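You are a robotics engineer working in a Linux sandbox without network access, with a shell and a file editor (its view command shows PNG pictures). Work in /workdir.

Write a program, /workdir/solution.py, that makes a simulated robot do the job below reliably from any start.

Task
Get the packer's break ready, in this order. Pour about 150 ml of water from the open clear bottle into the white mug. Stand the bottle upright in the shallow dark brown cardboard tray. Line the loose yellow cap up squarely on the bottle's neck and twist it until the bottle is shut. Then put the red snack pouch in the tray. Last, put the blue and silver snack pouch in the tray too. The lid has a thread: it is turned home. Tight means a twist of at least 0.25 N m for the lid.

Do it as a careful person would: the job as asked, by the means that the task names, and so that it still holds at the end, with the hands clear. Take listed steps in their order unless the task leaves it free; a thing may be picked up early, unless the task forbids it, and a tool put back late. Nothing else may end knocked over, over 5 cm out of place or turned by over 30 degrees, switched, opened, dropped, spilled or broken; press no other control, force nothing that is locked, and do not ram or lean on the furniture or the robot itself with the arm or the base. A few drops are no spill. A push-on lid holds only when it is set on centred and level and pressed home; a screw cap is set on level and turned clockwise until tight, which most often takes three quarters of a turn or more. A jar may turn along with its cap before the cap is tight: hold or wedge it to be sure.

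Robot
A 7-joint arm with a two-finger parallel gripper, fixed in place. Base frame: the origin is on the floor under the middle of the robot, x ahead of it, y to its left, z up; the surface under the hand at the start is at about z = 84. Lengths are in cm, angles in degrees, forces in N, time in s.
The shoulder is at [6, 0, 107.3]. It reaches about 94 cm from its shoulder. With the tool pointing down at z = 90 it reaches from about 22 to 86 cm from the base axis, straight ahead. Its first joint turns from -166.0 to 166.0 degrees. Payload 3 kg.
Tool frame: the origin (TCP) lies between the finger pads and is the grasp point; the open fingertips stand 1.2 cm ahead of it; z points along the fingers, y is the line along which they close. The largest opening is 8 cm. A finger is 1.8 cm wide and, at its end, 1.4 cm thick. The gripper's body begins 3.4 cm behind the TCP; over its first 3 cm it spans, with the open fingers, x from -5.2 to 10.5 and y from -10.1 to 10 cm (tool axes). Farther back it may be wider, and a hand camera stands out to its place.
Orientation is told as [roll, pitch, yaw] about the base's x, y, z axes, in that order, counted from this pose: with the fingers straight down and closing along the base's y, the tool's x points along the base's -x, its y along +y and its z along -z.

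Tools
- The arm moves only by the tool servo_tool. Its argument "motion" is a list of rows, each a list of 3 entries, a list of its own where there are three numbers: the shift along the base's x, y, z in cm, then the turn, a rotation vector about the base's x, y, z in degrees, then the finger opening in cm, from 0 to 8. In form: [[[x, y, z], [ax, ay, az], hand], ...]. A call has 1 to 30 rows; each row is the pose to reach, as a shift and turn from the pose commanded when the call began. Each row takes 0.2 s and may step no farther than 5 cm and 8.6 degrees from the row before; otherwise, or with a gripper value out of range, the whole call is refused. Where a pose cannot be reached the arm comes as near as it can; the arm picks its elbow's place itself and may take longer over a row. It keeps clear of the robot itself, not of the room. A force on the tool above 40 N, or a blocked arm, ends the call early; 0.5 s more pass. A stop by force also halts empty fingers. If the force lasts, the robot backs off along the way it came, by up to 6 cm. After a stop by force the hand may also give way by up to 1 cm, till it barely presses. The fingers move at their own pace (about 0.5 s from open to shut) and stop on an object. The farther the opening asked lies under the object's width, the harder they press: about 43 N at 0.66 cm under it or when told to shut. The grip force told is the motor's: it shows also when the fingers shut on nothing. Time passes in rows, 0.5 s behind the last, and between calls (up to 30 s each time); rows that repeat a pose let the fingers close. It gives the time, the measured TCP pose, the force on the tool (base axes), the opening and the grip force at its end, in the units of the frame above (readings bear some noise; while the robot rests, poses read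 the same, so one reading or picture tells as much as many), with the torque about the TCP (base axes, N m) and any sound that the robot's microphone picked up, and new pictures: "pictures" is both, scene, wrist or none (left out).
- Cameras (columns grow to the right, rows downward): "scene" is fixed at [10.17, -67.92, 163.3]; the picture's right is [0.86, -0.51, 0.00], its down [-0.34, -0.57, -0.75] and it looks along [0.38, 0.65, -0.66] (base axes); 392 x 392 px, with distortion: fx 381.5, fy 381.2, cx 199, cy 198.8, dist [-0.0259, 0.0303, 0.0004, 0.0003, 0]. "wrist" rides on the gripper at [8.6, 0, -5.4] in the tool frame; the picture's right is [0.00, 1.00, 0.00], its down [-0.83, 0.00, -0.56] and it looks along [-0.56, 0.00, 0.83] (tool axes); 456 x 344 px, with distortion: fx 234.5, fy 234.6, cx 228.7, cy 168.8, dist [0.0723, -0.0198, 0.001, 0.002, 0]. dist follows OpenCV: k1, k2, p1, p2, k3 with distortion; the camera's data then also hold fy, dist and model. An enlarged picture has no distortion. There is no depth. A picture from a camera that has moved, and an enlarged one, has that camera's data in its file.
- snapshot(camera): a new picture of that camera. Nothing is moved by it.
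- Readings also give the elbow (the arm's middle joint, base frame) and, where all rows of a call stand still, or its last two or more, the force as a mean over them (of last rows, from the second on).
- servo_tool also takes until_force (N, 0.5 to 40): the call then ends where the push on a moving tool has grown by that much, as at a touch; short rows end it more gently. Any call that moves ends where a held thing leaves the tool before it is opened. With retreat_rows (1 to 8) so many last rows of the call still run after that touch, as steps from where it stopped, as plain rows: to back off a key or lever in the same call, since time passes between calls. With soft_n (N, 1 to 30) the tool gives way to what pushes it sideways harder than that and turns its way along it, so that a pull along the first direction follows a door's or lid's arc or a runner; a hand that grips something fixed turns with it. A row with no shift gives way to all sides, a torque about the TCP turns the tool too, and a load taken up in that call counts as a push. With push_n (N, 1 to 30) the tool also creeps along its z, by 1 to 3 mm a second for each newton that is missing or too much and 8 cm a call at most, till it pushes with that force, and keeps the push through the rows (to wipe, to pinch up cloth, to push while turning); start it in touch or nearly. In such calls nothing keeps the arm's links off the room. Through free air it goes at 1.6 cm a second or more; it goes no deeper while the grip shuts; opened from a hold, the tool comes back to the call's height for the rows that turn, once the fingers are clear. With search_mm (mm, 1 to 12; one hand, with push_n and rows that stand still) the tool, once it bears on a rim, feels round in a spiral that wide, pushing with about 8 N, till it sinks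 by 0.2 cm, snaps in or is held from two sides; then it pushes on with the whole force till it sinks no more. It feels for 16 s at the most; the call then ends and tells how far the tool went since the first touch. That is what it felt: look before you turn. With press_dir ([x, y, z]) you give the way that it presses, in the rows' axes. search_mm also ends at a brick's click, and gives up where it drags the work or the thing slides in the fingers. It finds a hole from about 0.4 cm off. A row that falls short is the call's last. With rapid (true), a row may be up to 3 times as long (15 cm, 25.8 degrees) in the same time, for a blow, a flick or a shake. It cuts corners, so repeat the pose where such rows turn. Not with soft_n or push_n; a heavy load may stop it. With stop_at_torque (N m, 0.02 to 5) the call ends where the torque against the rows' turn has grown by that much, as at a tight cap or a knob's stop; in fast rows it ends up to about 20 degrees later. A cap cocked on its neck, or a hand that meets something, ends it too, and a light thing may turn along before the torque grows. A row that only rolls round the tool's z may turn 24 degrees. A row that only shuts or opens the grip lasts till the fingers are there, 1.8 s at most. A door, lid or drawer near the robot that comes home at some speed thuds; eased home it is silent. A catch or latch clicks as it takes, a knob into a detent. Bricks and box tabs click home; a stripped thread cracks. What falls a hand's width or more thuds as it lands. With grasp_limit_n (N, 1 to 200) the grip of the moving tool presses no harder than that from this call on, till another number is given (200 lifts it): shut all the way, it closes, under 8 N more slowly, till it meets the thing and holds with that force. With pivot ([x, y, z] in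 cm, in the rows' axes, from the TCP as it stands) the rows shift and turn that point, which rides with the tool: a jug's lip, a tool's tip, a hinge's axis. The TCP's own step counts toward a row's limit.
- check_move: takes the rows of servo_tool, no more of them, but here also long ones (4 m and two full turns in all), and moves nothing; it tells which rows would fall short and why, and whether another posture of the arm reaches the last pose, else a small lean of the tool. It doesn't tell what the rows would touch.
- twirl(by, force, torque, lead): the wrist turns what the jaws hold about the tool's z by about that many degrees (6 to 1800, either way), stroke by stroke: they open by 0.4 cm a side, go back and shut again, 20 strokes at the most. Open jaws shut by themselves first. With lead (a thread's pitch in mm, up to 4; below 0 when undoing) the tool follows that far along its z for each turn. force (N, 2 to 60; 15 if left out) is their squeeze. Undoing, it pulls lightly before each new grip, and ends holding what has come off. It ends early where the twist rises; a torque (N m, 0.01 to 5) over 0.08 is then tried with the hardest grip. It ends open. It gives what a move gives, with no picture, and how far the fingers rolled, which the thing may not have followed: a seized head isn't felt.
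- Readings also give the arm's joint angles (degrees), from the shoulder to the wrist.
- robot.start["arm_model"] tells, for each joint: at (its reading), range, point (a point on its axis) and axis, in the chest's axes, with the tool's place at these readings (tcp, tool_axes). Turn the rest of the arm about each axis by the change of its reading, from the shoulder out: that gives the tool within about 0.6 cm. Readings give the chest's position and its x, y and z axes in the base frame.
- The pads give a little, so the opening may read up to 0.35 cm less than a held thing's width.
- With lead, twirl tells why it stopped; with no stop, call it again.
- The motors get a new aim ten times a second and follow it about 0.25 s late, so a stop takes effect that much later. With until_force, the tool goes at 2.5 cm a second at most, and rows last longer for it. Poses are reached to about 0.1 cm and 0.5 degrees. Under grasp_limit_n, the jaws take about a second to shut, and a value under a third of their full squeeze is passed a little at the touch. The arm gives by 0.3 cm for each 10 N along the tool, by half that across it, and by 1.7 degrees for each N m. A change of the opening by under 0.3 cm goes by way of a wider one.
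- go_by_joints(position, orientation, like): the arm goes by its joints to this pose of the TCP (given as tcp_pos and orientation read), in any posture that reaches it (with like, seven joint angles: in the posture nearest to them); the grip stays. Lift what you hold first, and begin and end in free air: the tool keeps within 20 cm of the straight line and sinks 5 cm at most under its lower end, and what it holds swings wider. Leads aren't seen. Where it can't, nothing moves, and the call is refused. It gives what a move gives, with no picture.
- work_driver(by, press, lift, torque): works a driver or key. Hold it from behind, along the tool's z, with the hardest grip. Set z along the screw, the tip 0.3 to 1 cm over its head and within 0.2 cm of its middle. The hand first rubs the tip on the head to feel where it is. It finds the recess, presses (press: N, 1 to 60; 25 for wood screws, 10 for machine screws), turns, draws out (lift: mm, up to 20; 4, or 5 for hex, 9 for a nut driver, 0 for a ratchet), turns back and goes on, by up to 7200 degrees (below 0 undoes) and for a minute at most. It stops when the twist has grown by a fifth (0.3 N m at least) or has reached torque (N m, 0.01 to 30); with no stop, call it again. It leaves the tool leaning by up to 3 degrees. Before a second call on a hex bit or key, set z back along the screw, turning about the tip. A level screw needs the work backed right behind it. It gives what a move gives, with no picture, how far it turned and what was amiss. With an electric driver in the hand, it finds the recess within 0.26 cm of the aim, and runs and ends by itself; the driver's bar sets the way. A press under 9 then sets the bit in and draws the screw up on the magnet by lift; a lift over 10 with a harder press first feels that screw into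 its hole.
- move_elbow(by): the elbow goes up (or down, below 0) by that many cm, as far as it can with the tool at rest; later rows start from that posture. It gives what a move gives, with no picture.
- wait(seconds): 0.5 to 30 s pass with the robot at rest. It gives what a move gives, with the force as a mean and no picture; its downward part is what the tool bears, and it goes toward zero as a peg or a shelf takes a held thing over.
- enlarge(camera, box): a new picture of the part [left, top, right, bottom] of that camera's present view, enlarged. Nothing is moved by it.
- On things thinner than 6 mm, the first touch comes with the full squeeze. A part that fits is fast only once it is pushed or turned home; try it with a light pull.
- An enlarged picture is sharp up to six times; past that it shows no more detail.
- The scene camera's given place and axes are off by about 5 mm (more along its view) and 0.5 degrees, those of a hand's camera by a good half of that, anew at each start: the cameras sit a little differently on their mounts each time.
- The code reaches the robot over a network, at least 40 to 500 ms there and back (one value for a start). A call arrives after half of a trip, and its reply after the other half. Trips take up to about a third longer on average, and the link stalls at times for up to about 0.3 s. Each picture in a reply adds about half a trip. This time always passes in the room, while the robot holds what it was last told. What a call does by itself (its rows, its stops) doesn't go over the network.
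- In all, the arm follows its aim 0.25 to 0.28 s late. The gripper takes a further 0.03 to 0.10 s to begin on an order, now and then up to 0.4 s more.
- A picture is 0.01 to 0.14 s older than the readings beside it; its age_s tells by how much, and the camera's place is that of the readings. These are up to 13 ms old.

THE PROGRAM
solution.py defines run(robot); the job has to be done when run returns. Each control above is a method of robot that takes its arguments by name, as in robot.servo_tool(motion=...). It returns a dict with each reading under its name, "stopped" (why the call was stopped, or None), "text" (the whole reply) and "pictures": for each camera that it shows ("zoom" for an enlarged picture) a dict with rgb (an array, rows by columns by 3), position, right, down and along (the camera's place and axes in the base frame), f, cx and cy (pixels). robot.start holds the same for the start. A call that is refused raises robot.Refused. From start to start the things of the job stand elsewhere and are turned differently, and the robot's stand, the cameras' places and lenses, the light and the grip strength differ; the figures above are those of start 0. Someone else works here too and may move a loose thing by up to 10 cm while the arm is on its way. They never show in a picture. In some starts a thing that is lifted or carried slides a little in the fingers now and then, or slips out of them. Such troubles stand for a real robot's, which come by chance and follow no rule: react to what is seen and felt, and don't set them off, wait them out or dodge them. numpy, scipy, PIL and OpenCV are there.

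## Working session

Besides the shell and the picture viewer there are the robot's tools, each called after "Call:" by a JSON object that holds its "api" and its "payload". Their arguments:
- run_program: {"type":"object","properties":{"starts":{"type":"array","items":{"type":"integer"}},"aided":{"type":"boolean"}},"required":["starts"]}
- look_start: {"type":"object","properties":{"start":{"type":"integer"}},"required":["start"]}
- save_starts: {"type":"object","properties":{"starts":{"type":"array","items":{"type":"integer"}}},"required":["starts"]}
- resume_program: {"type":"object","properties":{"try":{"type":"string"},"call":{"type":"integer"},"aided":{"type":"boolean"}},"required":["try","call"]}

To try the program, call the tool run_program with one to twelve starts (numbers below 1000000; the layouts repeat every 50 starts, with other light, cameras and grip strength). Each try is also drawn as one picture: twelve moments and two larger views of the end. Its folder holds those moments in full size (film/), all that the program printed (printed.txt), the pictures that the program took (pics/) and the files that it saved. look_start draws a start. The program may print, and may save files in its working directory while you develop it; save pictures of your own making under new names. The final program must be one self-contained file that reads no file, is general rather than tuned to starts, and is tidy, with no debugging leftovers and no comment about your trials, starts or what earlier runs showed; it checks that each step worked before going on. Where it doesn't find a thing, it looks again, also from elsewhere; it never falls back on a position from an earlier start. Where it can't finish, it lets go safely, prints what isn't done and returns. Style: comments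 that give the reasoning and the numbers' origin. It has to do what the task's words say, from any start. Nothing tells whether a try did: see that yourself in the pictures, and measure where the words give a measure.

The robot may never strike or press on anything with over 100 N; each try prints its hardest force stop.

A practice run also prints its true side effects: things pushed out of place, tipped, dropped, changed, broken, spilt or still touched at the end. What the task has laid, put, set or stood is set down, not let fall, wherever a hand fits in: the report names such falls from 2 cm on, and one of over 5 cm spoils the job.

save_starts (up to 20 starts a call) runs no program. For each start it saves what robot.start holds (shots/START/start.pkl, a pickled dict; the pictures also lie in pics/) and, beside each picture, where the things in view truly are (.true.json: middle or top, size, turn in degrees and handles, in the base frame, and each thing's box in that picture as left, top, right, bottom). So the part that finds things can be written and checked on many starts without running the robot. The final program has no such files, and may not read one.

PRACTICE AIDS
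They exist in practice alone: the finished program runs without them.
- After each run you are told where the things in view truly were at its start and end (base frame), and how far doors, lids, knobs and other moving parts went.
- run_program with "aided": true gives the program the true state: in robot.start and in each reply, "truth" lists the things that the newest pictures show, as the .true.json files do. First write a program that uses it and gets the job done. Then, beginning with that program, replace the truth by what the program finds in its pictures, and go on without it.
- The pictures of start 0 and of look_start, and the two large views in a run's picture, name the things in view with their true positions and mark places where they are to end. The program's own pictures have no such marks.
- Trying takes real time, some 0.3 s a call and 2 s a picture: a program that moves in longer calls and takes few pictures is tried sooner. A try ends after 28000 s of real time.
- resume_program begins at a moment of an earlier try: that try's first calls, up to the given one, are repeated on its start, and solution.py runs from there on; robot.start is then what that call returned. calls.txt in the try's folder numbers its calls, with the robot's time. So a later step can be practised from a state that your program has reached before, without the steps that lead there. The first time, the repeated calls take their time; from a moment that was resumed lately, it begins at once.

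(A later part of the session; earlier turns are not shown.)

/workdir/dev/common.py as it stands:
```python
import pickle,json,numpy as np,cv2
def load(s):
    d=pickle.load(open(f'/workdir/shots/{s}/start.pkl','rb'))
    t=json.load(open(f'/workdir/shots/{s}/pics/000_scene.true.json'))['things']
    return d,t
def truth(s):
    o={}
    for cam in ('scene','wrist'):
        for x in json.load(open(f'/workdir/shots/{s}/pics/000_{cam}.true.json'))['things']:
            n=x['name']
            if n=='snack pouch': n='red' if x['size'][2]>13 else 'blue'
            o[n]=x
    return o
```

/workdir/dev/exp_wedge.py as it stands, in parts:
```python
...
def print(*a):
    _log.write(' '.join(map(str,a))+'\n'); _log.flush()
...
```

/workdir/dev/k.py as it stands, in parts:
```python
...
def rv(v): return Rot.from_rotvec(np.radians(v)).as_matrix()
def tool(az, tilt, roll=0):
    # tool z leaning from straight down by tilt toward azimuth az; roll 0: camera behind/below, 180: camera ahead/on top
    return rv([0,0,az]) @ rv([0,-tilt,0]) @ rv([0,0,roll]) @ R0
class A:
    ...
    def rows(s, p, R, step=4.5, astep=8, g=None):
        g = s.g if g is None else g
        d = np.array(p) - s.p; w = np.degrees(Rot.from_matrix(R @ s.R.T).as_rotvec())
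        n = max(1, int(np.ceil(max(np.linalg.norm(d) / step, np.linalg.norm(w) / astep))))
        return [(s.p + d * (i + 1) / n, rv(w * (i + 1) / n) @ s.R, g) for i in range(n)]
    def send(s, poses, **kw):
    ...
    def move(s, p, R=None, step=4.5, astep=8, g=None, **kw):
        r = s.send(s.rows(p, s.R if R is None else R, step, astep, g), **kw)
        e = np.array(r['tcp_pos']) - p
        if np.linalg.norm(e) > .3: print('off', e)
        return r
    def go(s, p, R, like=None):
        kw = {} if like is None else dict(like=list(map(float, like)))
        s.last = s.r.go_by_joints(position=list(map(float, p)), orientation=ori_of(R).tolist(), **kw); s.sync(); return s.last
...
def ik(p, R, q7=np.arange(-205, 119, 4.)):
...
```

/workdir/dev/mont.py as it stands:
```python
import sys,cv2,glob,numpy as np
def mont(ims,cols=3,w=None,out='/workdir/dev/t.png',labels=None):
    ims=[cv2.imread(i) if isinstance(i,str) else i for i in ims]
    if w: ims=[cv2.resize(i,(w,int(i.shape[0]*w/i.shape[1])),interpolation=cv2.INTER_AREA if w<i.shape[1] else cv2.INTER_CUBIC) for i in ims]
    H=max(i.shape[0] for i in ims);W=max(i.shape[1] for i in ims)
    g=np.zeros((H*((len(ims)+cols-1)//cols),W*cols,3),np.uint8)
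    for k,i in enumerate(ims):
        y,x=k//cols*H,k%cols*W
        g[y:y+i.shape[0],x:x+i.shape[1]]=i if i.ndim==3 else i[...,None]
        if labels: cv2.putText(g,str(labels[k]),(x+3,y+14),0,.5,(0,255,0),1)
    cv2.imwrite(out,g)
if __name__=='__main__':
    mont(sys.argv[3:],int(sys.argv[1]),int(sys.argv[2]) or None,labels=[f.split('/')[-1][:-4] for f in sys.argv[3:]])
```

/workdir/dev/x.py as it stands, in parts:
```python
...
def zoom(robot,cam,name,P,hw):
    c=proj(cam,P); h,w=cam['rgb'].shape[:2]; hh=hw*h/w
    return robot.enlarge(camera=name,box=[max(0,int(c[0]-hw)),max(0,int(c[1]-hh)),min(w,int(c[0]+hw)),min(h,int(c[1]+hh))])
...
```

View /workdir/dev/t.png

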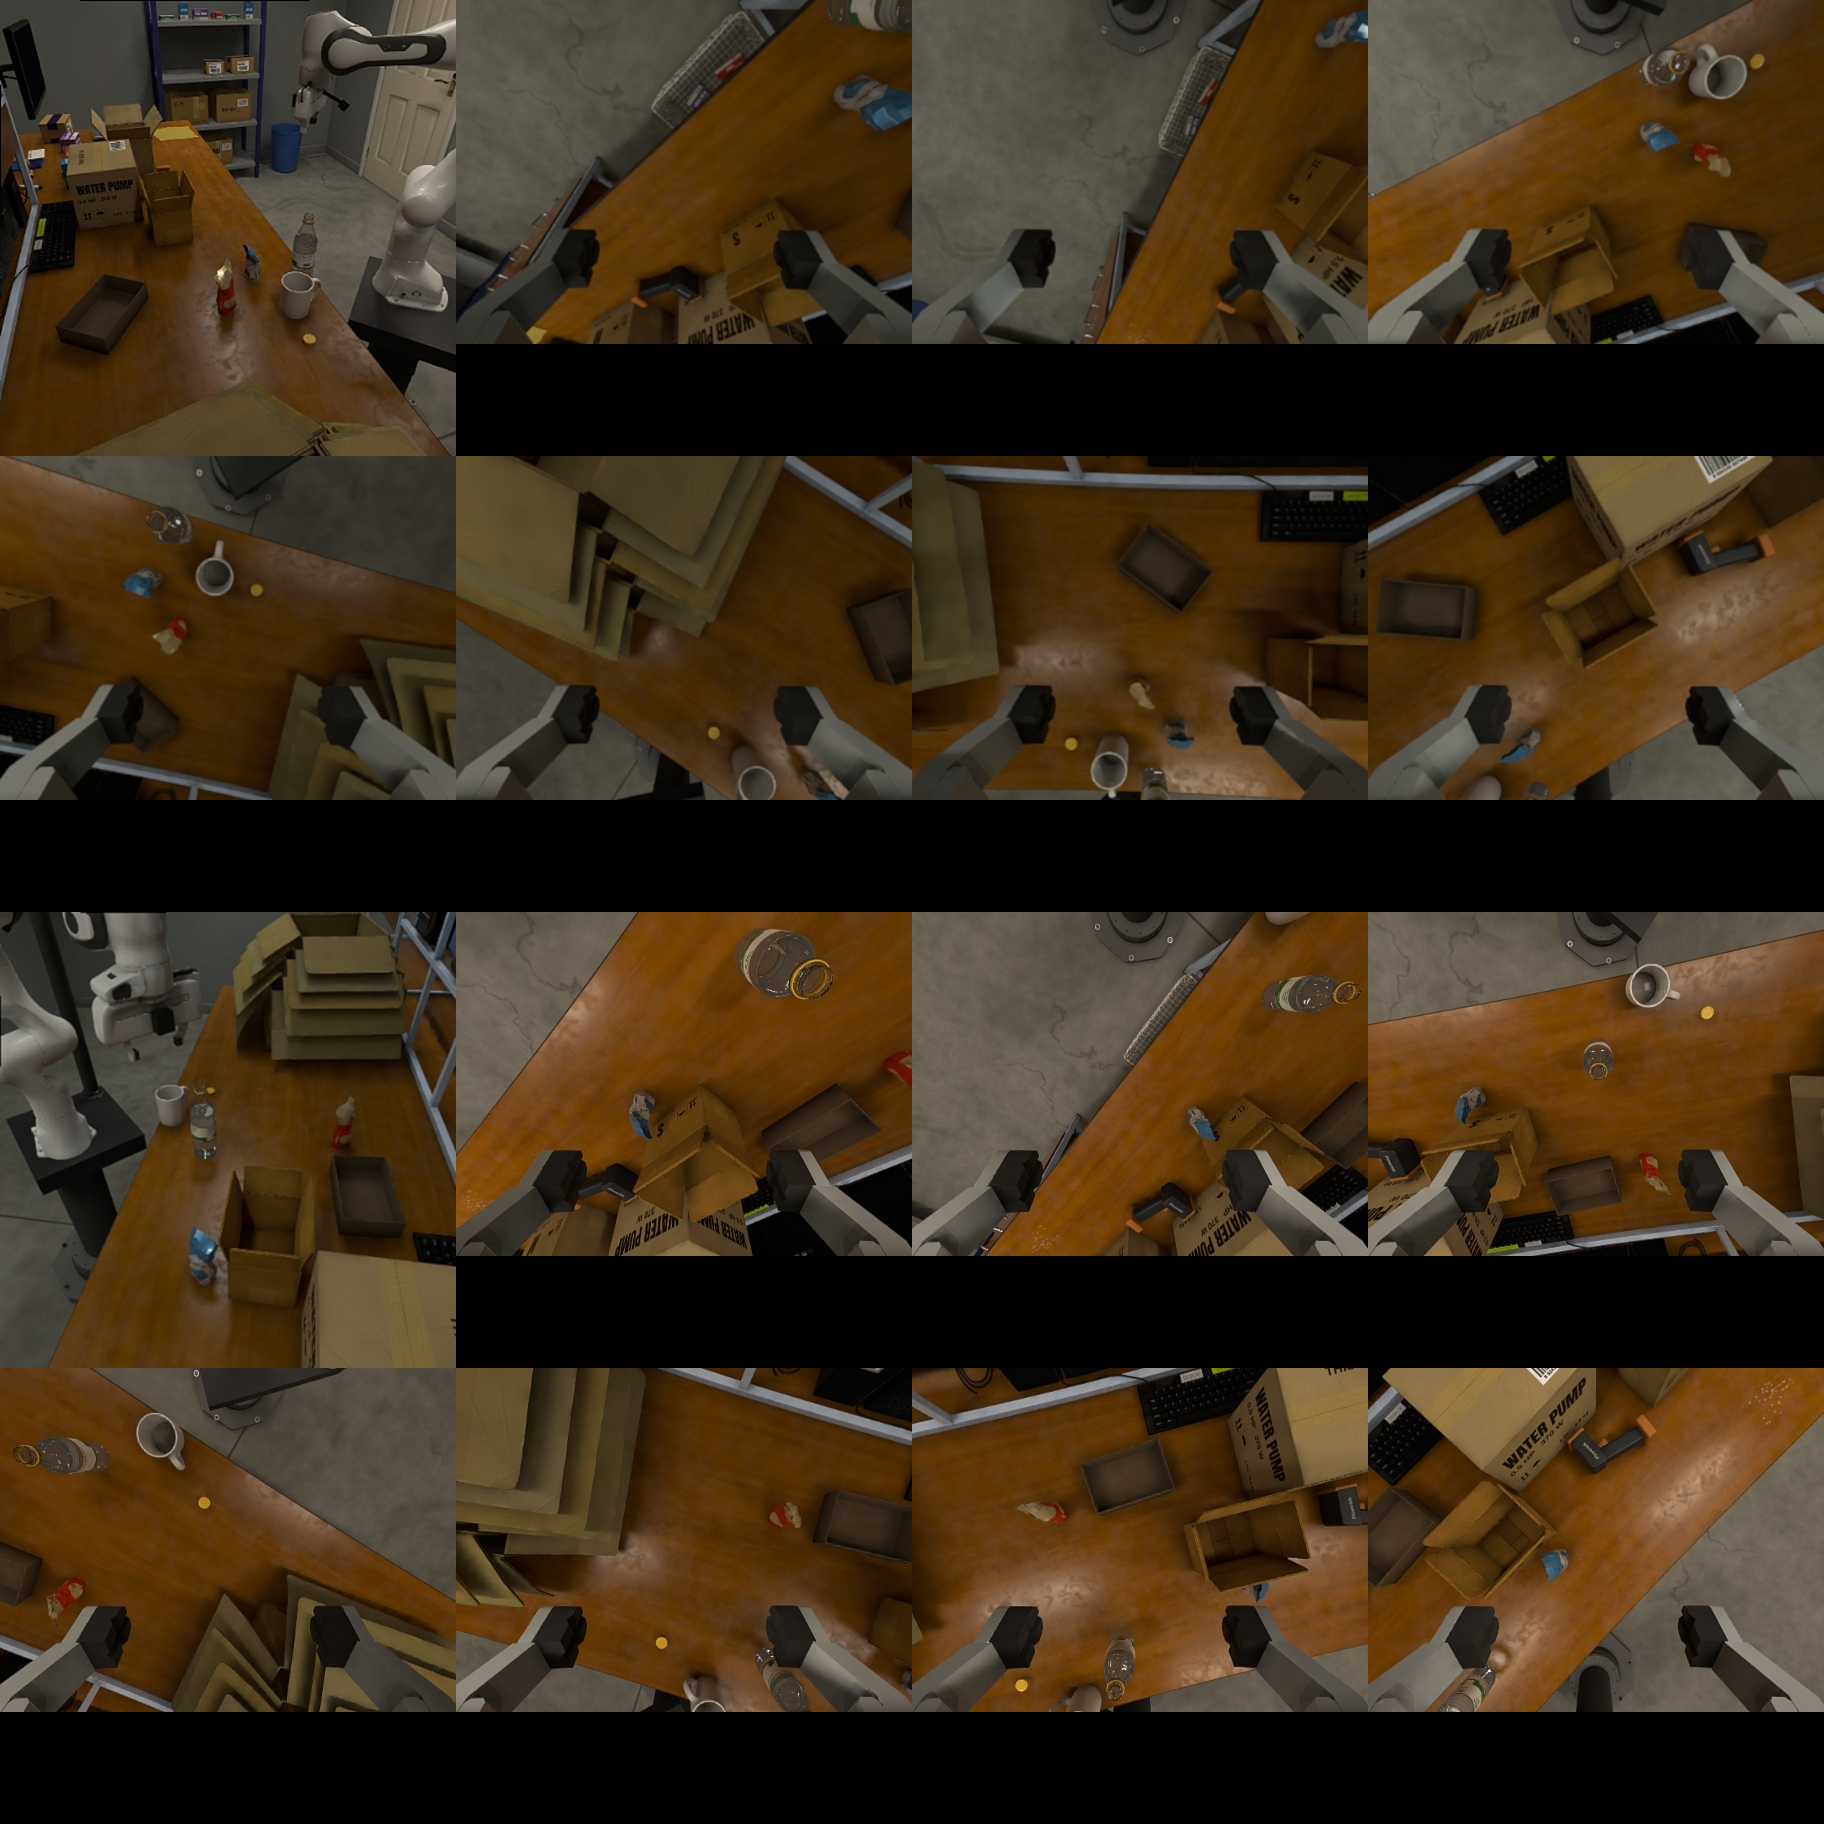

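```bash
cd /workdir && cat > dev/t2.py <<'E'
import pickle,sys,cv2,numpy as np
sys.path.insert(0,'dev')
from mont import mont
ims=[]
for s in [0,1,7,13,32]:
    pics,T=pickle.load(open(f'runs/011_start{s}/survey.pkl','rb'))
    p=pics[6]; rgb=cv2.GaussianBlur(p['rgb'].astype(np.float32),(0,0),1.0)
    hsv=cv2.cvtColor(rgb/255,cv2.COLOR_RGB2HSV)
    m=(hsv[...,1]>.7)&(hsv[...,0]>15)&(hsv[...,0]<45)&(hsv[...,2]>.15)
    h0=np.median(hsv[m],0); print(s,h0,np.median(rgb[m],0))
    ims+=[p['rgb'][...,::-1].copy(),cv2.applyColorMap(np.clip(128+(hsv[...,0]-h0[0])*12,0,255).astype(np.uint8),cv2.COLORMAP_JET),cv2.applyColorMap(np.clip(hsv[...,1]*255,0,255).astype(np.uint8),cv2.COLORMAP_JET)]
mont(ims,3,456)
E
python3 dev/t2.py
```

```text
0 [35.02064     0.869454    0.28639507] [73.03075  47.044422  8.980542]
1 [33.02531     0.91470796  0.2689395 ] [68.579575  40.57       5.3703613]
7 [31.284882    0.88506114  0.36778143] [93.78426  53.927402  9.729395]
13 [34.308353    0.8917559   0.27040735] [68.95387  42.97863   6.807812]
32 [33.69655     0.88184434  0.283467  ] [72.28408   44.552567   7.8418975]
```

View /workdir/dev/t.png

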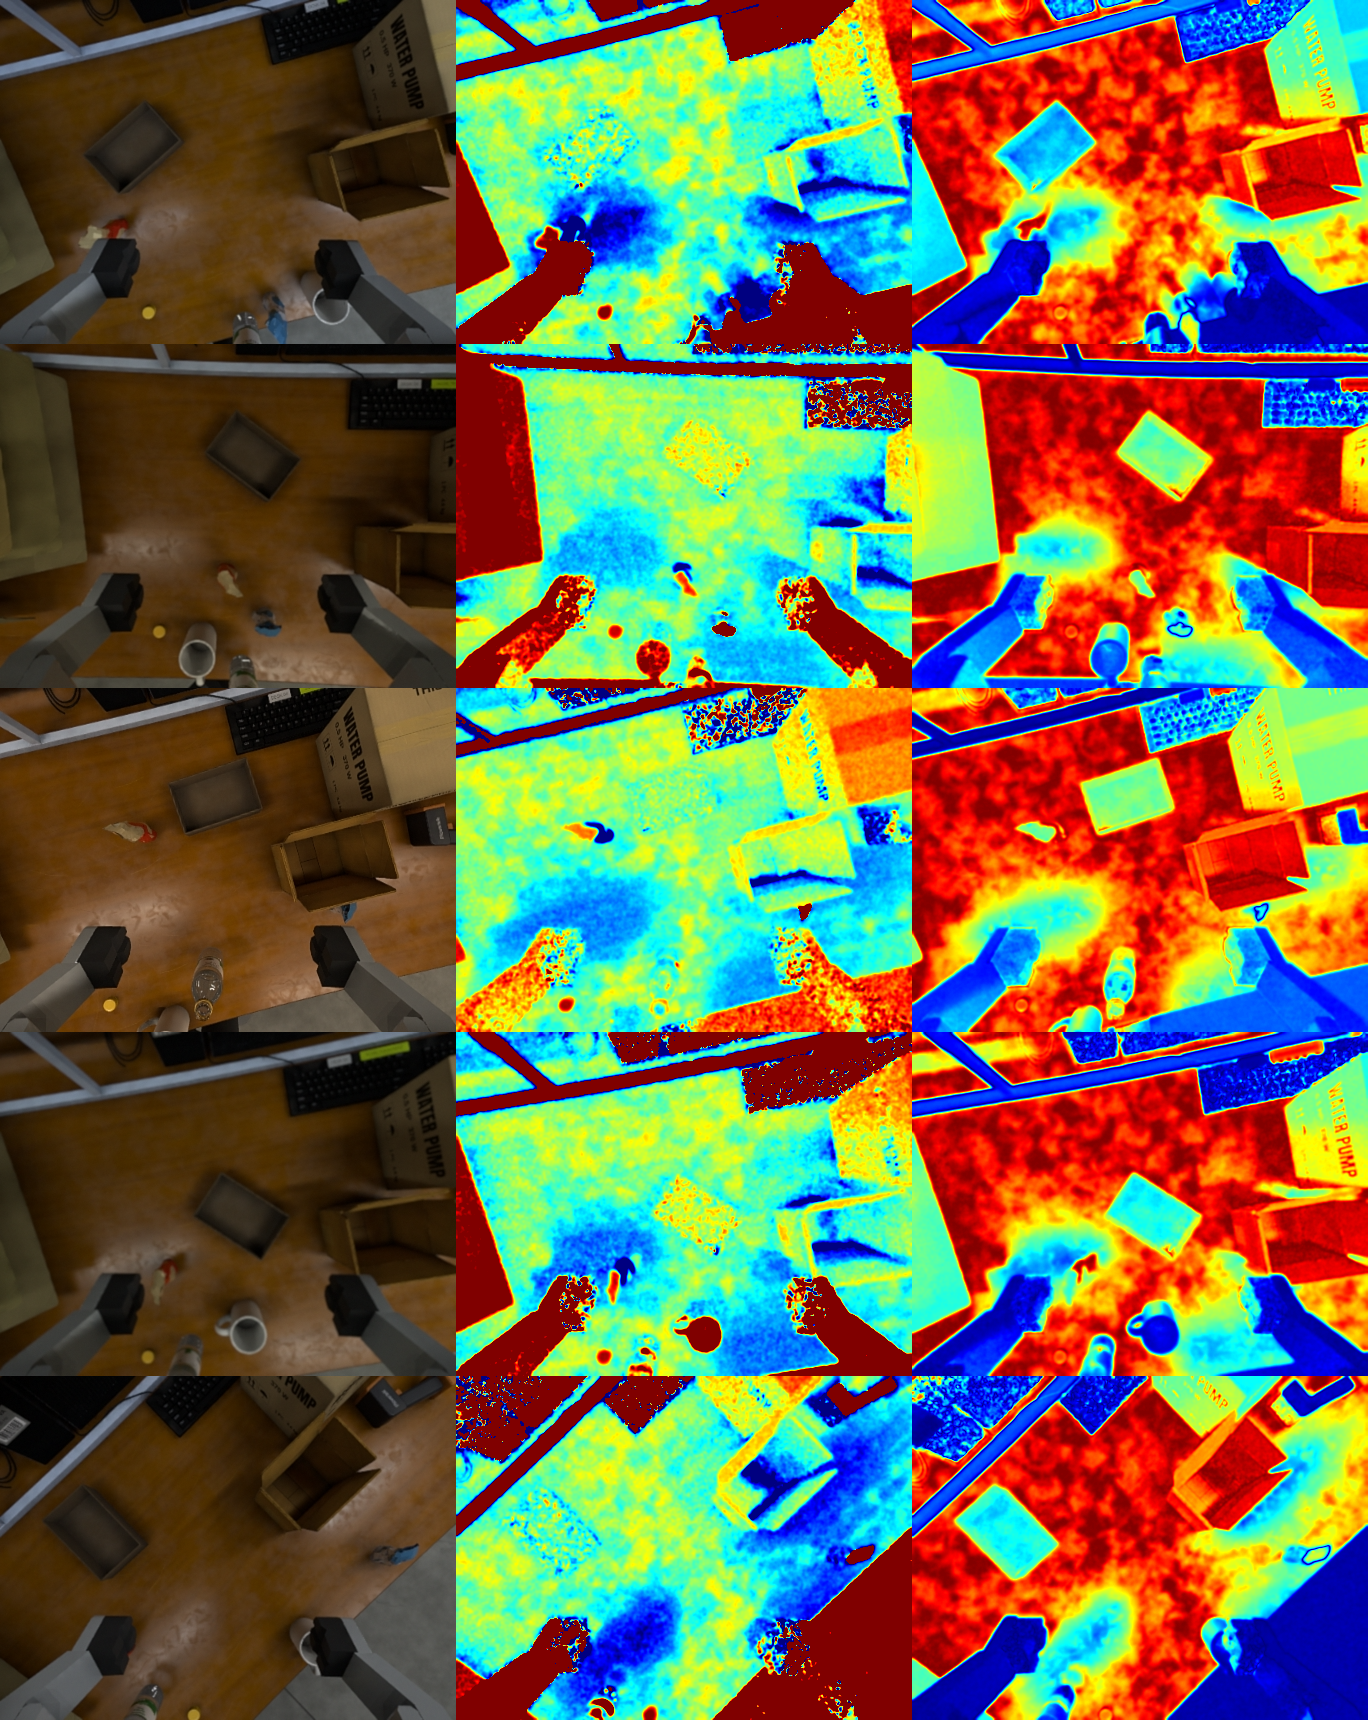

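```bash
cd /workdir && cat > dev/t1.py <<'E'
import sys; sys.path.insert(0,'dev')
from common import *
for s in range(40):
    d,_=load(s); T=truth(s)
    c=d['pictures']['scene'];P=c['position']+c['along']*(90-c['position'][2])/c['along'][2]
    f=lambda p:'%4d/%2d'%(np.degrees(np.arctan2(p[1],p[0]-6)),np.hypot(p[0]-6,p[1]))
    print('%2d'%s,'tcp',f(d['tcp_pos']),'%d'%d['tcp_pos'][2],'aim',f(P),' '.join(n[:4]+(f(T[n]['centre']) if n in T else '    ?  ') for n in ['water bottle','mug','card tray','lid','red','blue']), T['card tray']['yaw'] if 'card tray' in T else '')
E
python3 dev/t1.py
```

```text
 0 tcp   21/41 127 aim    4/46 wate -22/33 mug -44/50 card   1/82 lid  13/42 red  11/65 blue -31/40 -63.0
 1 tcp   -1/34 121 aim   18/53 wate  41/34 mug  56/40 card  42/87 lid    ?   red  47/57 blue  36/47 100.0
 2 tcp   72/51 120 aim   37/41 wate  29/50 mug  17/40 card  38/79 lid  69/46 red  52/76 blue  -6/55 150.0
 3 tcp   19/46 124 aim   23/46 wate  10/41 mug  -7/48 card   8/75 lid  29/41 red   8/57 blue -29/32 39.0
 4 tcp   18/32 127 aim   35/57 wate  64/45 mug  41/51 card  46/73 lid    ?   red  64/72 blue  31/56 37.0
 5 tcp   25/34 122 aim   34/55 wate  55/39 mug  29/57 card  47/63 lid    ?   red  51/83 blue  42/41 -134.0
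 6 tcp   48/45 120 aim    0/47 wate  57/50 mug  16/50 card   5/80 lid  48/53 red  26/75 blue  27/30 100.0
 7 tcp   20/45 120 aim   34/55 wate  35/47 mug  55/35 card  32/88 lid    ?   red  45/82 blue   5/68 -41.0
 8 tcp   82/43 122 aim   22/52 wate  42/58 mug   4/38 card  17/83 lid    ?   red  35/69 blue  44/33 31.0
 9 tcp    9/47 127 aim   51/49 wate  70/45 mug  38/60 card  50/89 lid    ?   red  53/65 blue  18/50 -112.0
10 tcp   13/33 121 aim   43/52 wate  49/52 mug  26/57 card  41/75 lid    ?   red  54/77 blue   5/59 76.0
11 tcp   41/50 120 aim   36/48 wate  50/43 mug  28/49 card  42/82 lid  71/42 red  53/68 blue  -4/53 -26.0
12 tcp    8/42 126 aim   22/48 wate  61/55 mug  21/55 card  31/71 lid    ?   red  56/71 blue  35/40 112.0
13 tcp   51/47 125 aim   10/67 wate  50/37 mug  31/44 card  32/70 lid  65/40 red  50/58 blue   2/65 92.0
14 tcp    4/35 128 aim   32/53 wate  52/37 mug  11/47 card  55/83 lid    ?   red  65/70 blue   0/60 -37.0
15 tcp   -2/38 122 aim   52/64 wate  48/53 mug  38/39 card  35/86 lid    ?   red  51/90 blue  38/50 13.0
16 tcp   94/45 128 aim   97/33 wate  72/39 mug  57/57 card  80/83 lid  91/37 red  78/59 blue  27/59 3.0
17 tcp   39/35 118 aim   19/45 wate  50/42 mug  15/59 card  34/74 lid  63/45 red  61/60 blue   9/44 -99.0
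18 tcp   12/39 118 aim   47/62 wate  41/60 mug  35/47 card  37/78 lid    ?   red  62/71 blue  16/67 -102.0
19 tcp   50/47 119 aim   59/65 wate  61/62 mug  34/60 card  35/82 lid  67/51 red  48/90 blue  34/48 -132.0
20 tcp   45/38 123 aim   63/47 wate  61/42 mug  34/41 card  48/86 lid    ?   red  77/66 blue  17/44 175.0
21 tcp   78/39 119 aim   51/55 wate  56/55 mug  27/56 card  45/86 lid  69/46 red  48/65 blue  11/63 120.0
22 tcp  -41/37 119 aim  -22/44 wate   2/46 mug -10/34 card  -1/72 lid    ?   red  16/54 blue -42/59 -113.0
23 tcp   68/44 121 aim   49/61 wate  43/54 mug  11/43 card  45/75 lid  69/46 red  61/70 blue  17/52 90.0
24 tcp   59/37 126 aim   52/57 wate  56/55 mug  28/57 card  51/81 lid  61/49 red  58/67 blue  15/67 137.0
25 tcp   22/46 126 aim   43/48 wate  47/53 mug  34/52 card  31/75 lid    ?   red  56/62 blue  54/40 -132.0
26 tcp   10/46 118 aim   23/56 wate  66/54 mug  37/45 card  37/79 lid    ?   red  54/81 blue  14/42 92.0
27 tcp   27/41 128 aim   41/53 wate  41/38 mug  21/41 card  29/83 lid    ?   red  57/76 blue  -2/61 6.0
28 tcp   81/51 120 aim   63/48 wate  51/32 mug  56/47 card  49/82 lid  77/44 red  71/58 blue  18/48 143.0
29 tcp   69/47 120 aim   57/47 wate  53/50 mug  53/32 card  50/67 lid  77/44 red  61/79 blue   7/47 32.0
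30 tcp   55/45 125 aim   62/38 wate  88/41 mug  45/36 card  53/62 lid  77/44 red  67/63 blue  10/44 -121.0
31 tcp   11/49 126 aim   39/36 wate  49/38 mug  20/44 card  54/61 lid    ?   red  64/73 blue   9/54 45.0
32 tcp    9/38 119 aim    3/43 wate  29/40 mug -22/53 card  23/83 lid  15/31 red  29/54 blue -28/81 44.0
33 tcp    6/42 122 aim   24/63 wate  35/46 mug  12/66 card  39/83 lid    ?   red  51/87 blue  17/50 154.0
34 tcp  -11/37 118 aim  -14/40 wate  26/31 mug -18/50 card   1/71 lid  22/39 red  17/54 blue -58/51 -176.0
35 tcp   70/46 119 aim   71/58 wate  71/38 mug  65/49 card  49/81 lid  95/51 red  65/80 blue  35/38 54.0
36 tcp   99/49 127 aim   49/54 wate  69/49 mug  47/51 card  63/79 lid    ?   red  84/83 blue  33/81 -168.0
37 tcp   28/39 124 aim   24/52 wate  60/57 mug  14/46 card  29/82 lid    ?   red  54/73 blue  36/41 -4.0
38 tcp   35/47 127 aim   26/51 wate  63/55 mug  44/36 card  33/82 lid    ?   red  62/74 blue   7/47 -164.0
39 tcp   13/33 123 aim   31/60 wate  45/47 mug  22/59 card  33/76 lid    ?   red  55/87 blue  19/46 -94.0
```

```bash
cd /workdir
cat > dev/e_survey.py <<'E'
def run(robot):
    a = A(robot); T = truth(robot.start, {})
    c=robot.start['pictures']['scene'];P=c['position']+c['along']*(90-c['position'][2])/c['along'][2]
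    a0=np.clip(np.degrees(np.arctan2(P[1],P[0]-6)),-5,30)
    D=dict(scene=[c],wrist0=robot.start['pictures']['wrist'],arc=[],close=[])
    a.move(a.p+[0,0,135-a.p[2]])
    for i,az in enumerate(a0+np.arange(-55,56,10)):
        p=np.array([6,0,140])+rv([0,0,az])@[47+6*(i%2),0,0]; R=tool(az,34,180)
        if i==0:
            Q=ik(p,R,np.array([-179.99])); Q=Q[np.argsort(np.abs(Q[:,2])+np.abs(Q[:,4]))]
            r=a.go(p,R,Q[0])
        r=a.send(a.rows(p,R)+[(p,R,8)]*2,pictures='wrist'); truth(r,T); D['arc'].append(r['pictures']['wrist'])
        print(r['clock'],r['tcp_pos'],p,r['joint angles'],r['stopped'])
    r=robot.snapshot(camera='scene'); truth(r,T); D['scene'].append(r['pictures']['scene']); D['T']=dict(T)
    for n in ['mug','card tray']:
        try: D['scene'].append(zoom(robot,c,'scene',T[n]['centre'],70)['pictures']['zoom'])
        except robot.Refused as e: print(e)
    for n in ['lid','red','card tray','water bottle','mug','blue']:
        P=np.array(T[n]['centre']); az=np.degrees(np.arctan2(P[1],P[0]-6)); far=np.hypot(P[0]-6,P[1])>66
        for tilt,h in ([(60,120),(45,113)] if far else [(34,120),(8,113)]):
            R=tool(az,tilt,180); al=R@[-.56,0,.83]; off=R@[8.6,0,-5.4]
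            p=P-al*((h+off[2]-P[2])/-al[2])-off
            r=a.send(a.rows(p,R)+[(p,R,8)]*2); r=robot.snapshot(camera='wrist'); truth(r,T); D['close'].append((n,r['pictures']['wrist'],dict(T)))
            print(n,a.last['clock'],a.last['tcp_pos'],p,a.last['stopped'],T[n]['centre'])
        a.move(a.p+[0,0,14])
    pickle.dump(D,open('survey.pkl','wb'))
E
cat dev/k.py dev/x.py dev/e_survey.py > solution.py
```

```text
(no output)
```

Call:
{"api": "run_program", "payload": {"starts": [0,1,7,16,19,32,34,36], "aided": true}}

```text
start 0: the program ran to its end; ended at 70 s after 47 calls; force stops 0; side effects: none; picture: runs/012_start0/film.png
truly, at the start (base frame, cm): water bottle middle [37.3, -13.1, 94.6], turned -179.0 degrees; mug middle [42.1, -35.1, 88.7], turned -106.0 degrees; card tray inside top [88.3, 2.0, 84.4], turned -63.0 degrees; snack pouch middle [70.0, 12.5, 91.1], turned 124.0 degrees; card tray middle [88.3, 2.0, 86.7], turned -63.0 degrees; snack pouch middle [40.6, -21.5, 89.5], turned -155.0 degrees; lid middle [47.0, 10.0, 84.6], turned -90.0 degrees
truly, at the end (base frame, cm): water bottle middle [37.3, -13.1, 94.6], turned -179.0 degrees; mug middle [42.1, -35.1, 88.7], turned -106.0 degrees; snack pouch middle [70.0, 12.5, 91.1], turned 124.0 degrees; card tray middle [88.3, 2.0, 86.7], turned -63.0 degrees; snack pouch middle [40.6, -21.5, 89.5], turned -155.0 degrees; small carton left flap middle [69.5, -39.3, 99.0], turned to 108.0 degrees (shut 0.0, open 110.0); small carton front flap middle [62.7, -48.5, 99.5], turned to 104.0 degrees (shut 0.0, open 110.0)
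truly, parts that move: tall carton front flap turns from 0 (shut) to 150 (open) degrees: 211.3 at the start, 211.3 to 211.3 on the way, 211.3 at the end; large carton front flap turns from 0 (shut) to 150 (open) degrees: 213.3 at the start, 213.3 to 213.3 on the way, 213.3 at the end; ochre carton front flap turns from 0 (shut) to 150 (open) degrees: 218.2 at the start, 218.2 to 218.2 on the way, 218.2 at the end; ochre carton right flap turns from 0 (shut) to 150 (open) degrees: 217.2 at the start, 217.2 to 217.2 on the way, 217.2 at the end; wide carton right flap turns from 0 (shut) to 150 (open) degrees: 226.2 at the start, 226.2 to 226.2 on the way, 226.2 at the end; huge carton right flap turns from 0 (shut) to 150 (open) degrees: 241 at the start, 241 to 241 on the way, 241 at the end; large carton right flap turns from 0 (shut) to 150 (open) degrees: 214.3 at the start, 214.3 to 214.3 on the way, 214.3 at the end; tall carton right flap turns from 0 (shut) to 150 (open) degrees: 213.3 at the start, 213.3 to 213.3 on the way, 213.3 at the end

start 1: the program crashed; ended at 29 s after 17 calls; force stops 0; side effects: none; picture: runs/012_start1/film.png
truly, at the start (base frame, cm): water bottle middle [31.7, 22.5, 94.6], turned 96.0 degrees; mug middle [28.2, 33.8, 88.7], turned -129.0 degrees; card tray inside top [70.3, 59.9, 84.4], turned 100.0 degrees; snack pouch middle [45.3, 42.5, 91.1], turned 80.0 degrees; card tray middle [70.3, 59.9, 86.7], turned 100.0 degrees; snack pouch middle [44.4, 28.2, 89.5], turned 132.0 degrees; small carton front flap middle [75.1, 13.6, 99.5], turned to 104.0 degrees (shut 0.0, open 110.0)
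truly, at the end (base frame, cm): water bottle middle [31.7, 22.5, 94.6], turned 96.0 degrees; mug middle [28.2, 33.8, 88.7], turned -129.0 degrees; card tray inside top [70.3, 59.9, 84.4], turned 100.0 degrees; snack pouch middle [45.3, 42.5, 91.1], turned 80.0 degrees; card tray middle [70.3, 59.9, 86.7], turned 100.0 degrees; snack pouch middle [44.4, 28.2, 89.5], turned 132.0 degrees
truly, parts that move: small carton front flap turns from 0 (shut) to 110 (open) degrees: 104 at the start, 104 to 104 on the way, 104 at the end
Traceback (most recent call last):
  File "solution.py", line 118, in run
    P=np.array(T[n]['centre']); az=np.degrees(np.arctan2(P[1],P[0]-6)); far=np.hypot(P[0]-6,P[1])>66
               ~^^^
KeyError: 'lid'

start 7: the program crashed; ended at 29 s after 17 calls; force stops 0; side effects: none; picture: runs/012_start7/film.png
truly, at the start (base frame, cm): water bottle middle [44.7, 27.3, 94.6], turned 0.0 degrees; mug middle [26.3, 29.3, 88.7], turned 108.0 degrees; card tray inside top [81.0, 47.1, 84.4], turned -41.0 degrees; snack pouch middle [64.3, 58.9, 91.1], turned -89.0 degrees; card tray middle [81.0, 47.1, 86.7], turned -41.0 degrees; snack pouch middle [74.0, 7.0, 89.5], turned -162.0 degrees; small carton front flap middle [75.1, 13.6, 99.5], turned to 104.0 degrees (shut 0.0, open 110.0); small carton left flap middle [73.4, 24.9, 99.0], turned to 108.0 degrees (shut 0.0, open 110.0); small carton back flap middle [84.6, 23.1, 99.5], turned to 102.0 degrees (shut 0.0, open 110.0); small carton right flap middle [86.1, 12.2, 99.1], turned to 98.0 degrees (shut 0.0, open 110.0); small carton middle [79.9, 18.4, 90.2], turned -45.0 degrees
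truly, at the end (base frame, cm): water bottle middle [44.7, 27.3, 94.6], turned 0.0 degrees; mug middle [26.3, 29.3, 88.7], turned 108.0 degrees; card tray inside top [81.0, 47.1, 84.4], turned -41.0 degrees; snack pouch middle [64.3, 58.9, 91.1], turned -89.0 degrees; card tray middle [81.0, 47.1, 86.7], turned -41.0 degrees; snack pouch middle [74.0, 7.0, 89.5], turned -162.0 degrees
truly, parts that move: small carton front flap turns from 0 (shut) to 110 (open) degrees: 104 at the start, 104 to 104 on the way, 104 at the end; small carton left flap turns from 0 (shut) to 110 (open) degrees: 108 at the start, 108 to 108 on the way, 108 at the end; small carton back flap turns from 0 (shut) to 110 (open) degrees: 102 at the start, 102 to 102 on the way, 102 at the end; small carton right flap turns from 0 (shut) to 110 (open) degrees: 98 at the start, 98 to 98 on the way, 98 at the end
Traceback (most recent call last):
  File "solution.py", line 118, in run
    P=np.array(T[n]['centre']); az=np.degrees(np.arctan2(P[1],P[0]-6)); far=np.hypot(P[0]-6,P[1])>66
               ~^^^
KeyError: 'lid'

start 16: the program ran to its end; ended at 70 s after 47 calls; force stops 0; side effects: none; picture: runs/012_start16/film.png
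truly, at the start (base frame, cm): water bottle middle [18.1, 37.5, 94.6], turned 161.0 degrees; mug middle [37.0, 47.9, 88.7], turned -104.0 degrees; card tray inside top [19.2, 82.0, 84.4], turned 3.0 degrees; snack pouch middle [18.3, 58.4, 91.1], turned 43.0 degrees; card tray middle [19.2, 82.0, 86.7], turned 3.0 degrees; snack pouch middle [58.7, 27.8, 89.5], turned 149.0 degrees; lid middle [5.0, 37.0, 84.6], turned 0.0 degrees
truly, at the end (base frame, cm): water bottle middle [18.1, 37.5, 94.6], turned 161.0 degrees; mug middle [37.0, 47.9, 88.7], turned -104.0 degrees; card tray inside top [19.2, 82.0, 84.4], turned 3.0 degrees; snack pouch middle [18.3, 58.4, 91.1], turned 43.0 degrees; card tray middle [19.2, 82.0, 86.7], turned 3.0 degrees; snack pouch middle [58.7, 27.8, 89.5], turned 149.0 degrees; small carton front flap middle [63.5, 52.7, 99.5], turned to 104.0 degrees (shut 0.0, open 110.0); small carton right flap middle [72.2, 59.5, 99.1], turned to 98.0 degrees (shut 0.0, open 110.0); small carton left flap middle [54.3, 59.5, 99.0], turned to 108.0 degrees (shut 0.0, open 110.0); small carton back flap middle [63.5, 66.2, 99.5], turned to 102.0 degrees (shut 0.0, open 110.0)
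truly, parts that move: ochre carton right flap turns from 0 (shut) to 150 (open) degrees: 217.2 at the start, 217.2 to 217.2 on the way, 217.2 at the end; wide carton right flap turns from 0 (shut) to 150 (open) degrees: 226.2 at the start, 226.2 to 226.2 on the way, 226.2 at the end; huge carton right flap turns from 0 (shut) to 150 (open) degrees: 241 at the start, 241 to 241 on the way, 241 at the end; large carton right flap turns from 0 (shut) to 150 (open) degrees: 214.3 at the start, 214.3 to 214.3 on the way, 214.3 at the end; small carton left flap turns from 0 (shut) to 110 (open) degrees: 108 at the start, 108 to 108 on the way, 108 at the end; small carton front flap turns from 0 (shut) to 110 (open) degrees: 104 at the start, 104 to 104 on the way, 104 at the end; small carton back flap turns from 0 (shut) to 110 (open) degrees: 102 at the start, 102 to 102 on the way, 102 at the end; small carton right flap turns from 0 (shut) to 110 (open) degrees: 98 at the start, 98 to 98 on the way, 98 at the end

start 19: the program ran to its end; ended at 69 s after 47 calls; force stops 0; side effects: none; picture: runs/012_start19/film.png
truly, at the start (base frame, cm): water bottle middle [35.2, 54.9, 94.6], turned 16.0 degrees; mug middle [55.7, 34.1, 88.7], turned -50.0 degrees; card tray inside top [73.3, 48.3, 84.4], turned -132.0 degrees; snack pouch middle [65.3, 68.0, 91.1], turned -105.0 degrees; card tray middle [73.3, 48.3, 86.7], turned -132.0 degrees; snack pouch middle [45.5, 27.5, 89.5], turned 27.0 degrees; lid middle [26.1, 47.4, 84.6], turned -45.0 degrees
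truly, at the end (base frame, cm): water bottle middle [35.2, 54.9, 94.6], turned 16.0 degrees; mug middle [55.7, 34.1, 88.7], turned -50.0 degrees; card tray inside top [73.3, 48.3, 84.4], turned -132.0 degrees; snack pouch middle [65.3, 68.0, 91.1], turned -105.0 degrees; card tray middle [73.3, 48.3, 86.7], turned -132.0 degrees; snack pouch middle [45.5, 27.5, 89.5], turned 27.0 degrees; small carton left flap middle [76.9, 28.5, 99.0], turned to 108.0 degrees (shut 0.0, open 110.0); small carton front flap middle [78.6, 17.1, 99.5], turned to 104.0 degrees (shut 0.0, open 110.0)
truly, parts that move: ochre carton right flap turns from 0 (shut) to 150 (open) degrees: 217.2 at the start, 217.2 to 217.2 on the way, 217.2 at the end; wide carton right flap turns from 0 (shut) to 150 (open) degrees: 226.2 at the start, 226.2 to 226.2 on the way, 226.2 at the end; huge carton right flap turns from 0 (shut) to 150 (open) degrees: 241 at the start, 241 to 241 on the way, 241 at the end; large carton right flap turns from 0 (shut) to 150 (open) degrees: 214.3 at the start, 214.3 to 214.3 on the way, 214.3 at the end; tall carton right flap turns from 0 (shut) to 150 (open) degrees: 213.3 at the start, 213.3 to 213.3 on the way, 213.3 at the end; small carton left flap turns from 0 (shut) to 110 (open) degrees: 108 at the start, 108 to 108 on the way, 108 at the end; small carton front flap turns from 0 (shut) to 110 (open) degrees: 104 at the start, 104 to 104 on the way, 104 at the end; small carton back flap turns from 0 (shut) to 110 (open) degrees: 102 at the start, 102 to 102 on the way, 102 at the end

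start 32: the program ran to its end; ended at 65 s after 47 calls; force stops 0; side effects: none; picture: runs/012_start32/film.png
truly, at the start (base frame, cm): water bottle middle [40.9, 19.6, 94.6], turned 82.0 degrees; mug middle [55.7, -20.2, 88.7], turned -174.0 degrees; card tray inside top [82.8, 32.7, 84.4], turned 44.0 degrees; snack pouch middle [53.8, 26.7, 91.1], turned 81.0 degrees; card tray middle [82.8, 32.7, 86.7], turned 44.0 degrees; snack pouch middle [77.8, -39.4, 89.5], turned 111.0 degrees; lid middle [36.8, 8.5, 84.6], turned -45.0 degrees
truly, at the end (base frame, cm): water bottle middle [40.9, 19.6, 94.6], turned 82.0 degrees; mug middle [55.7, -20.2, 88.7], turned -174.0 degrees; card tray inside top [82.8, 32.7, 84.4], turned 44.0 degrees; snack pouch middle [53.8, 26.7, 91.1], turned 81.0 degrees; card tray middle [82.8, 32.7, 86.7], turned 44.0 degrees; snack pouch middle [77.8, -39.4, 89.5], turned 111.0 degrees; small carton front flap middle [89.2, -21.8, 99.5], turned to 104.0 degrees (shut 0.0, open 110.0); small carton left flap middle [87.5, -10.5, 99.0], turned to 108.0 degrees (shut 0.0, open 110.0); small carton right flap middle [100.2, -23.1, 99.1], turned to 98.0 degrees (shut 0.0, open 110.0)
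truly, parts that move: tall carton right flap turns from 0 (shut) to 150 (open) degrees: 213.3 at the start, 213.3 to 213.3 on the way, 213.3 at the end; large carton right flap turns from 0 (shut) to 150 (open) degrees: 214.3 at the start, 214.3 to 214.3 on the way, 214.3 at the end; ochre carton right flap turns from 0 (shut) to 150 (open) degrees: 217.2 at the start, 217.2 to 217.2 on the way, 217.2 at the end; wide carton right flap turns from 0 (shut) to 150 (open) degrees: 226.2 at the start, 226.2 to 226.2 on the way, 226.2 at the end; tall carton front flap turns from 0 (shut) to 150 (open) degrees: 211.3 at the start, 211.3 to 211.3 on the way, 211.3 at the end; large carton front flap turns from 0 (shut) to 150 (open) degrees: 213.3 at the start, 213.3 to 213.3 on the way, 213.3 at the end; ochre carton front flap turns from 0 (shut) to 150 (open) degrees: 218.2 at the start, 218.2 to 218.2 on the way, 218.2 at the end; huge carton right flap turns from 0 (shut) to 150 (open) degrees: 241 at the start, 241 to 241 on the way, 241 at the end

start 34: the program ran to its end; ended at 60 s after 47 calls; force stops 0; side effects: none; picture: runs/012_start34/film.png
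truly, at the start (base frame, cm): water bottle middle [34.5, 14.1, 94.6], turned 144.0 degrees; mug middle [54.3, -16.3, 88.7], turned 89.0 degrees; card tray inside top [77.2, 1.3, 84.4], turned -176.0 degrees; snack pouch middle [58.4, 16.4, 91.1], turned 68.0 degrees; card tray middle [77.2, 1.3, 86.7], turned -176.0 degrees; snack pouch middle [33.0, -44.0, 89.5], turned -74.0 degrees; small carton left flap middle [64.5, -34.3, 99.0], turned to 108.0 degrees (shut 0.0, open 110.0); lid middle [42.0, 15.0, 84.6], turned -90.0 degrees; small carton front flap middle [57.7, -43.5, 99.5], turned to 104.0 degrees (shut 0.0, open 110.0)
truly, at the end (base frame, cm): water bottle middle [34.5, 14.1, 94.6], turned 144.0 degrees; mug middle [54.3, -16.3, 88.7], turned 89.0 degrees; card tray inside top [77.2, 1.3, 84.4], turned -176.0 degrees; snack pouch middle [58.4, 16.4, 91.1], turned 68.0 degrees; card tray middle [77.2, 1.3, 86.7], turned -176.0 degrees; snack pouch middle [33.0, -44.0, 89.5], turned -74.0 degrees; small carton front flap middle [57.7, -43.5, 99.5], turned to 104.0 degrees (shut 0.0, open 110.0); small carton right flap middle [64.5, -52.2, 99.1], turned to 98.0 degrees (shut 0.0, open 110.0); small carton left flap middle [64.5, -34.3, 99.0], turned to 108.0 degrees (shut 0.0, open 110.0); small carton back flap middle [71.2, -43.5, 99.5], turned to 102.0 degrees (shut 0.0, open 110.0)
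truly, parts that move: small carton left flap turns from 0 (shut) to 110 (open) degrees: 108 at the start, 108 to 108 on the way, 108 at the end; small carton front flap turns from 0 (shut) to 110 (open) degrees: 104 at the start, 104 to 104 on the way, 104 at the end; tall carton right flap turns from 0 (shut) to 150 (open) degrees: 213.3 at the start, 213.3 to 213.3 on the way, 213.3 at the end; large carton right flap turns from 0 (shut) to 150 (open) degrees: 214.3 at the start, 214.3 to 214.3 on the way, 214.3 at the end; tall carton front flap turns from 0 (shut) to 150 (open) degrees: 211.3 at the start, 211.3 to 211.3 on the way, 211.3 at the end; large carton front flap turns from 0 (shut) to 150 (open) degrees: 213.3 at the start, 213.3 to 213.3 on the way, 213.3 at the end; ochre carton front flap turns from 0 (shut) to 150 (open) degrees: 218.2 at the start, 218.2 to 218.2 on the way, 218.2 at the end; ochre carton right flap turns from 0 (shut) to 150 (open) degrees: 217.2 at the start, 217.2 to 217.2 on the way, 217.2 at the end

start 36: the program crashed; ended at 31 s after 17 calls; force stops 0; side effects: none; picture: runs/012_start36/film.png
truly, at the start (base frame, cm): water bottle middle [22.9, 46.4, 94.6], turned -72.0 degrees; mug middle [40.6, 37.9, 88.7], turned 158.0 degrees; card tray inside top [41.6, 70.9, 84.4], turned -168.0 degrees; snack pouch middle [13.5, 82.7, 91.1], turned 104.0 degrees; card tray middle [41.6, 70.9, 86.7], turned -168.0 degrees; snack pouch middle [73.7, 44.5, 89.5], turned -19.0 degrees; tall carton right flap middle [-19.0, 76.5, 117.8], turned to 213.3 degrees (shut 0.0, open 150.0); large carton right flap middle [-16.6, 76.6, 113.9], turned to 214.3 degrees (shut 0.0, open 150.0); ochre carton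 right flap middle [-14.4, 76.1, 110.3], turned to 217.2 degrees (shut 0.0, open 150.0); wide carton right flap middle [-12.7, 77.5, 104.0], turned to 226.2 degrees (shut 0.0, open 150.0); huge carton right flap middle [-11.7, 76.2, 97.5], turned to 241.0 degrees (shut 0.0, open 150.0)
truly, at the end (base frame, cm): water bottle middle [22.9, 46.4, 94.6], turned -72.0 degrees; mug middle [40.6, 37.9, 88.7], turned 158.0 degrees; card tray inside top [41.6, 70.9, 84.4], turned -168.0 degrees; snack pouch middle [13.5, 82.7, 91.1], turned 104.0 degrees; card tray middle [41.6, 70.9, 86.7], turned -168.0 degrees; snack pouch middle [73.7, 44.5, 89.5], turned -19.0 degrees; tall carton right flap middle [-19.0, 76.5, 117.8], turned to 213.3 degrees (shut 0.0, open 150.0); large carton right flap middle [-16.6, 76.6, 113.9], turned to 214.3 degrees (shut 0.0, open 150.0)
truly, parts that move: tall carton right flap turns from 0 (shut) to 150 (open) degrees: 213.3 at the start, 213.3 to 213.3 on the way, 213.3 at the end; large carton right flap turns from 0 (shut) to 150 (open) degrees: 214.3 at the start, 214.3 to 214.3 on the way, 214.3 at the end; ochre carton right flap turns from 0 (shut) to 150 (open) degrees: 217.2 at the start, 217.2 to 217.2 on the way, 217.2 at the end; wide carton right flap turns from 0 (shut) to 150 (open) degrees: 226.2 at the start, 226.2 to 226.2 on the way, 226.2 at the end; huge carton right flap turns from 0 (shut) to 150 (open) degrees: 241 at the start, 241 to 241 on the way, 241 at the end
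Traceback (most recent call last):
  File "solution.py", line 118, in run
    P=np.array(T[n]['centre']); az=np.degrees(np.arctan2(P[1],P[0]-6)); far=np.hypot(P[0]-6,P[1])>66
               ~^^^
KeyError: 'lid'
```

```bash
cd /workdir && cat > dev/t3.py <<'E'
import pickle,sys,cv2
sys.path.insert(0,'dev')
from mont import mont
D=pickle.load(open(f'runs/012_start19/survey.pkl','rb'))
ims=[p['rgb'][...,::-1].copy() for p in D['arc'][3:11:2]+[c[1] for c in D['close']]]
mont(ims,4,456)
E
python3 dev/t3.py; ls runs/012_start1/pics | head -8; cat runs/012_start1/pics/003_wrist.json
```

```text
000_scene.json
000_scene.png
000_wrist.json
000_wrist.png
004_wrist.json
004_wrist.png
005_wrist.json
005_wrist.pngcat: runs/012_start1/pics/003_wrist.json: No such file or directory
```

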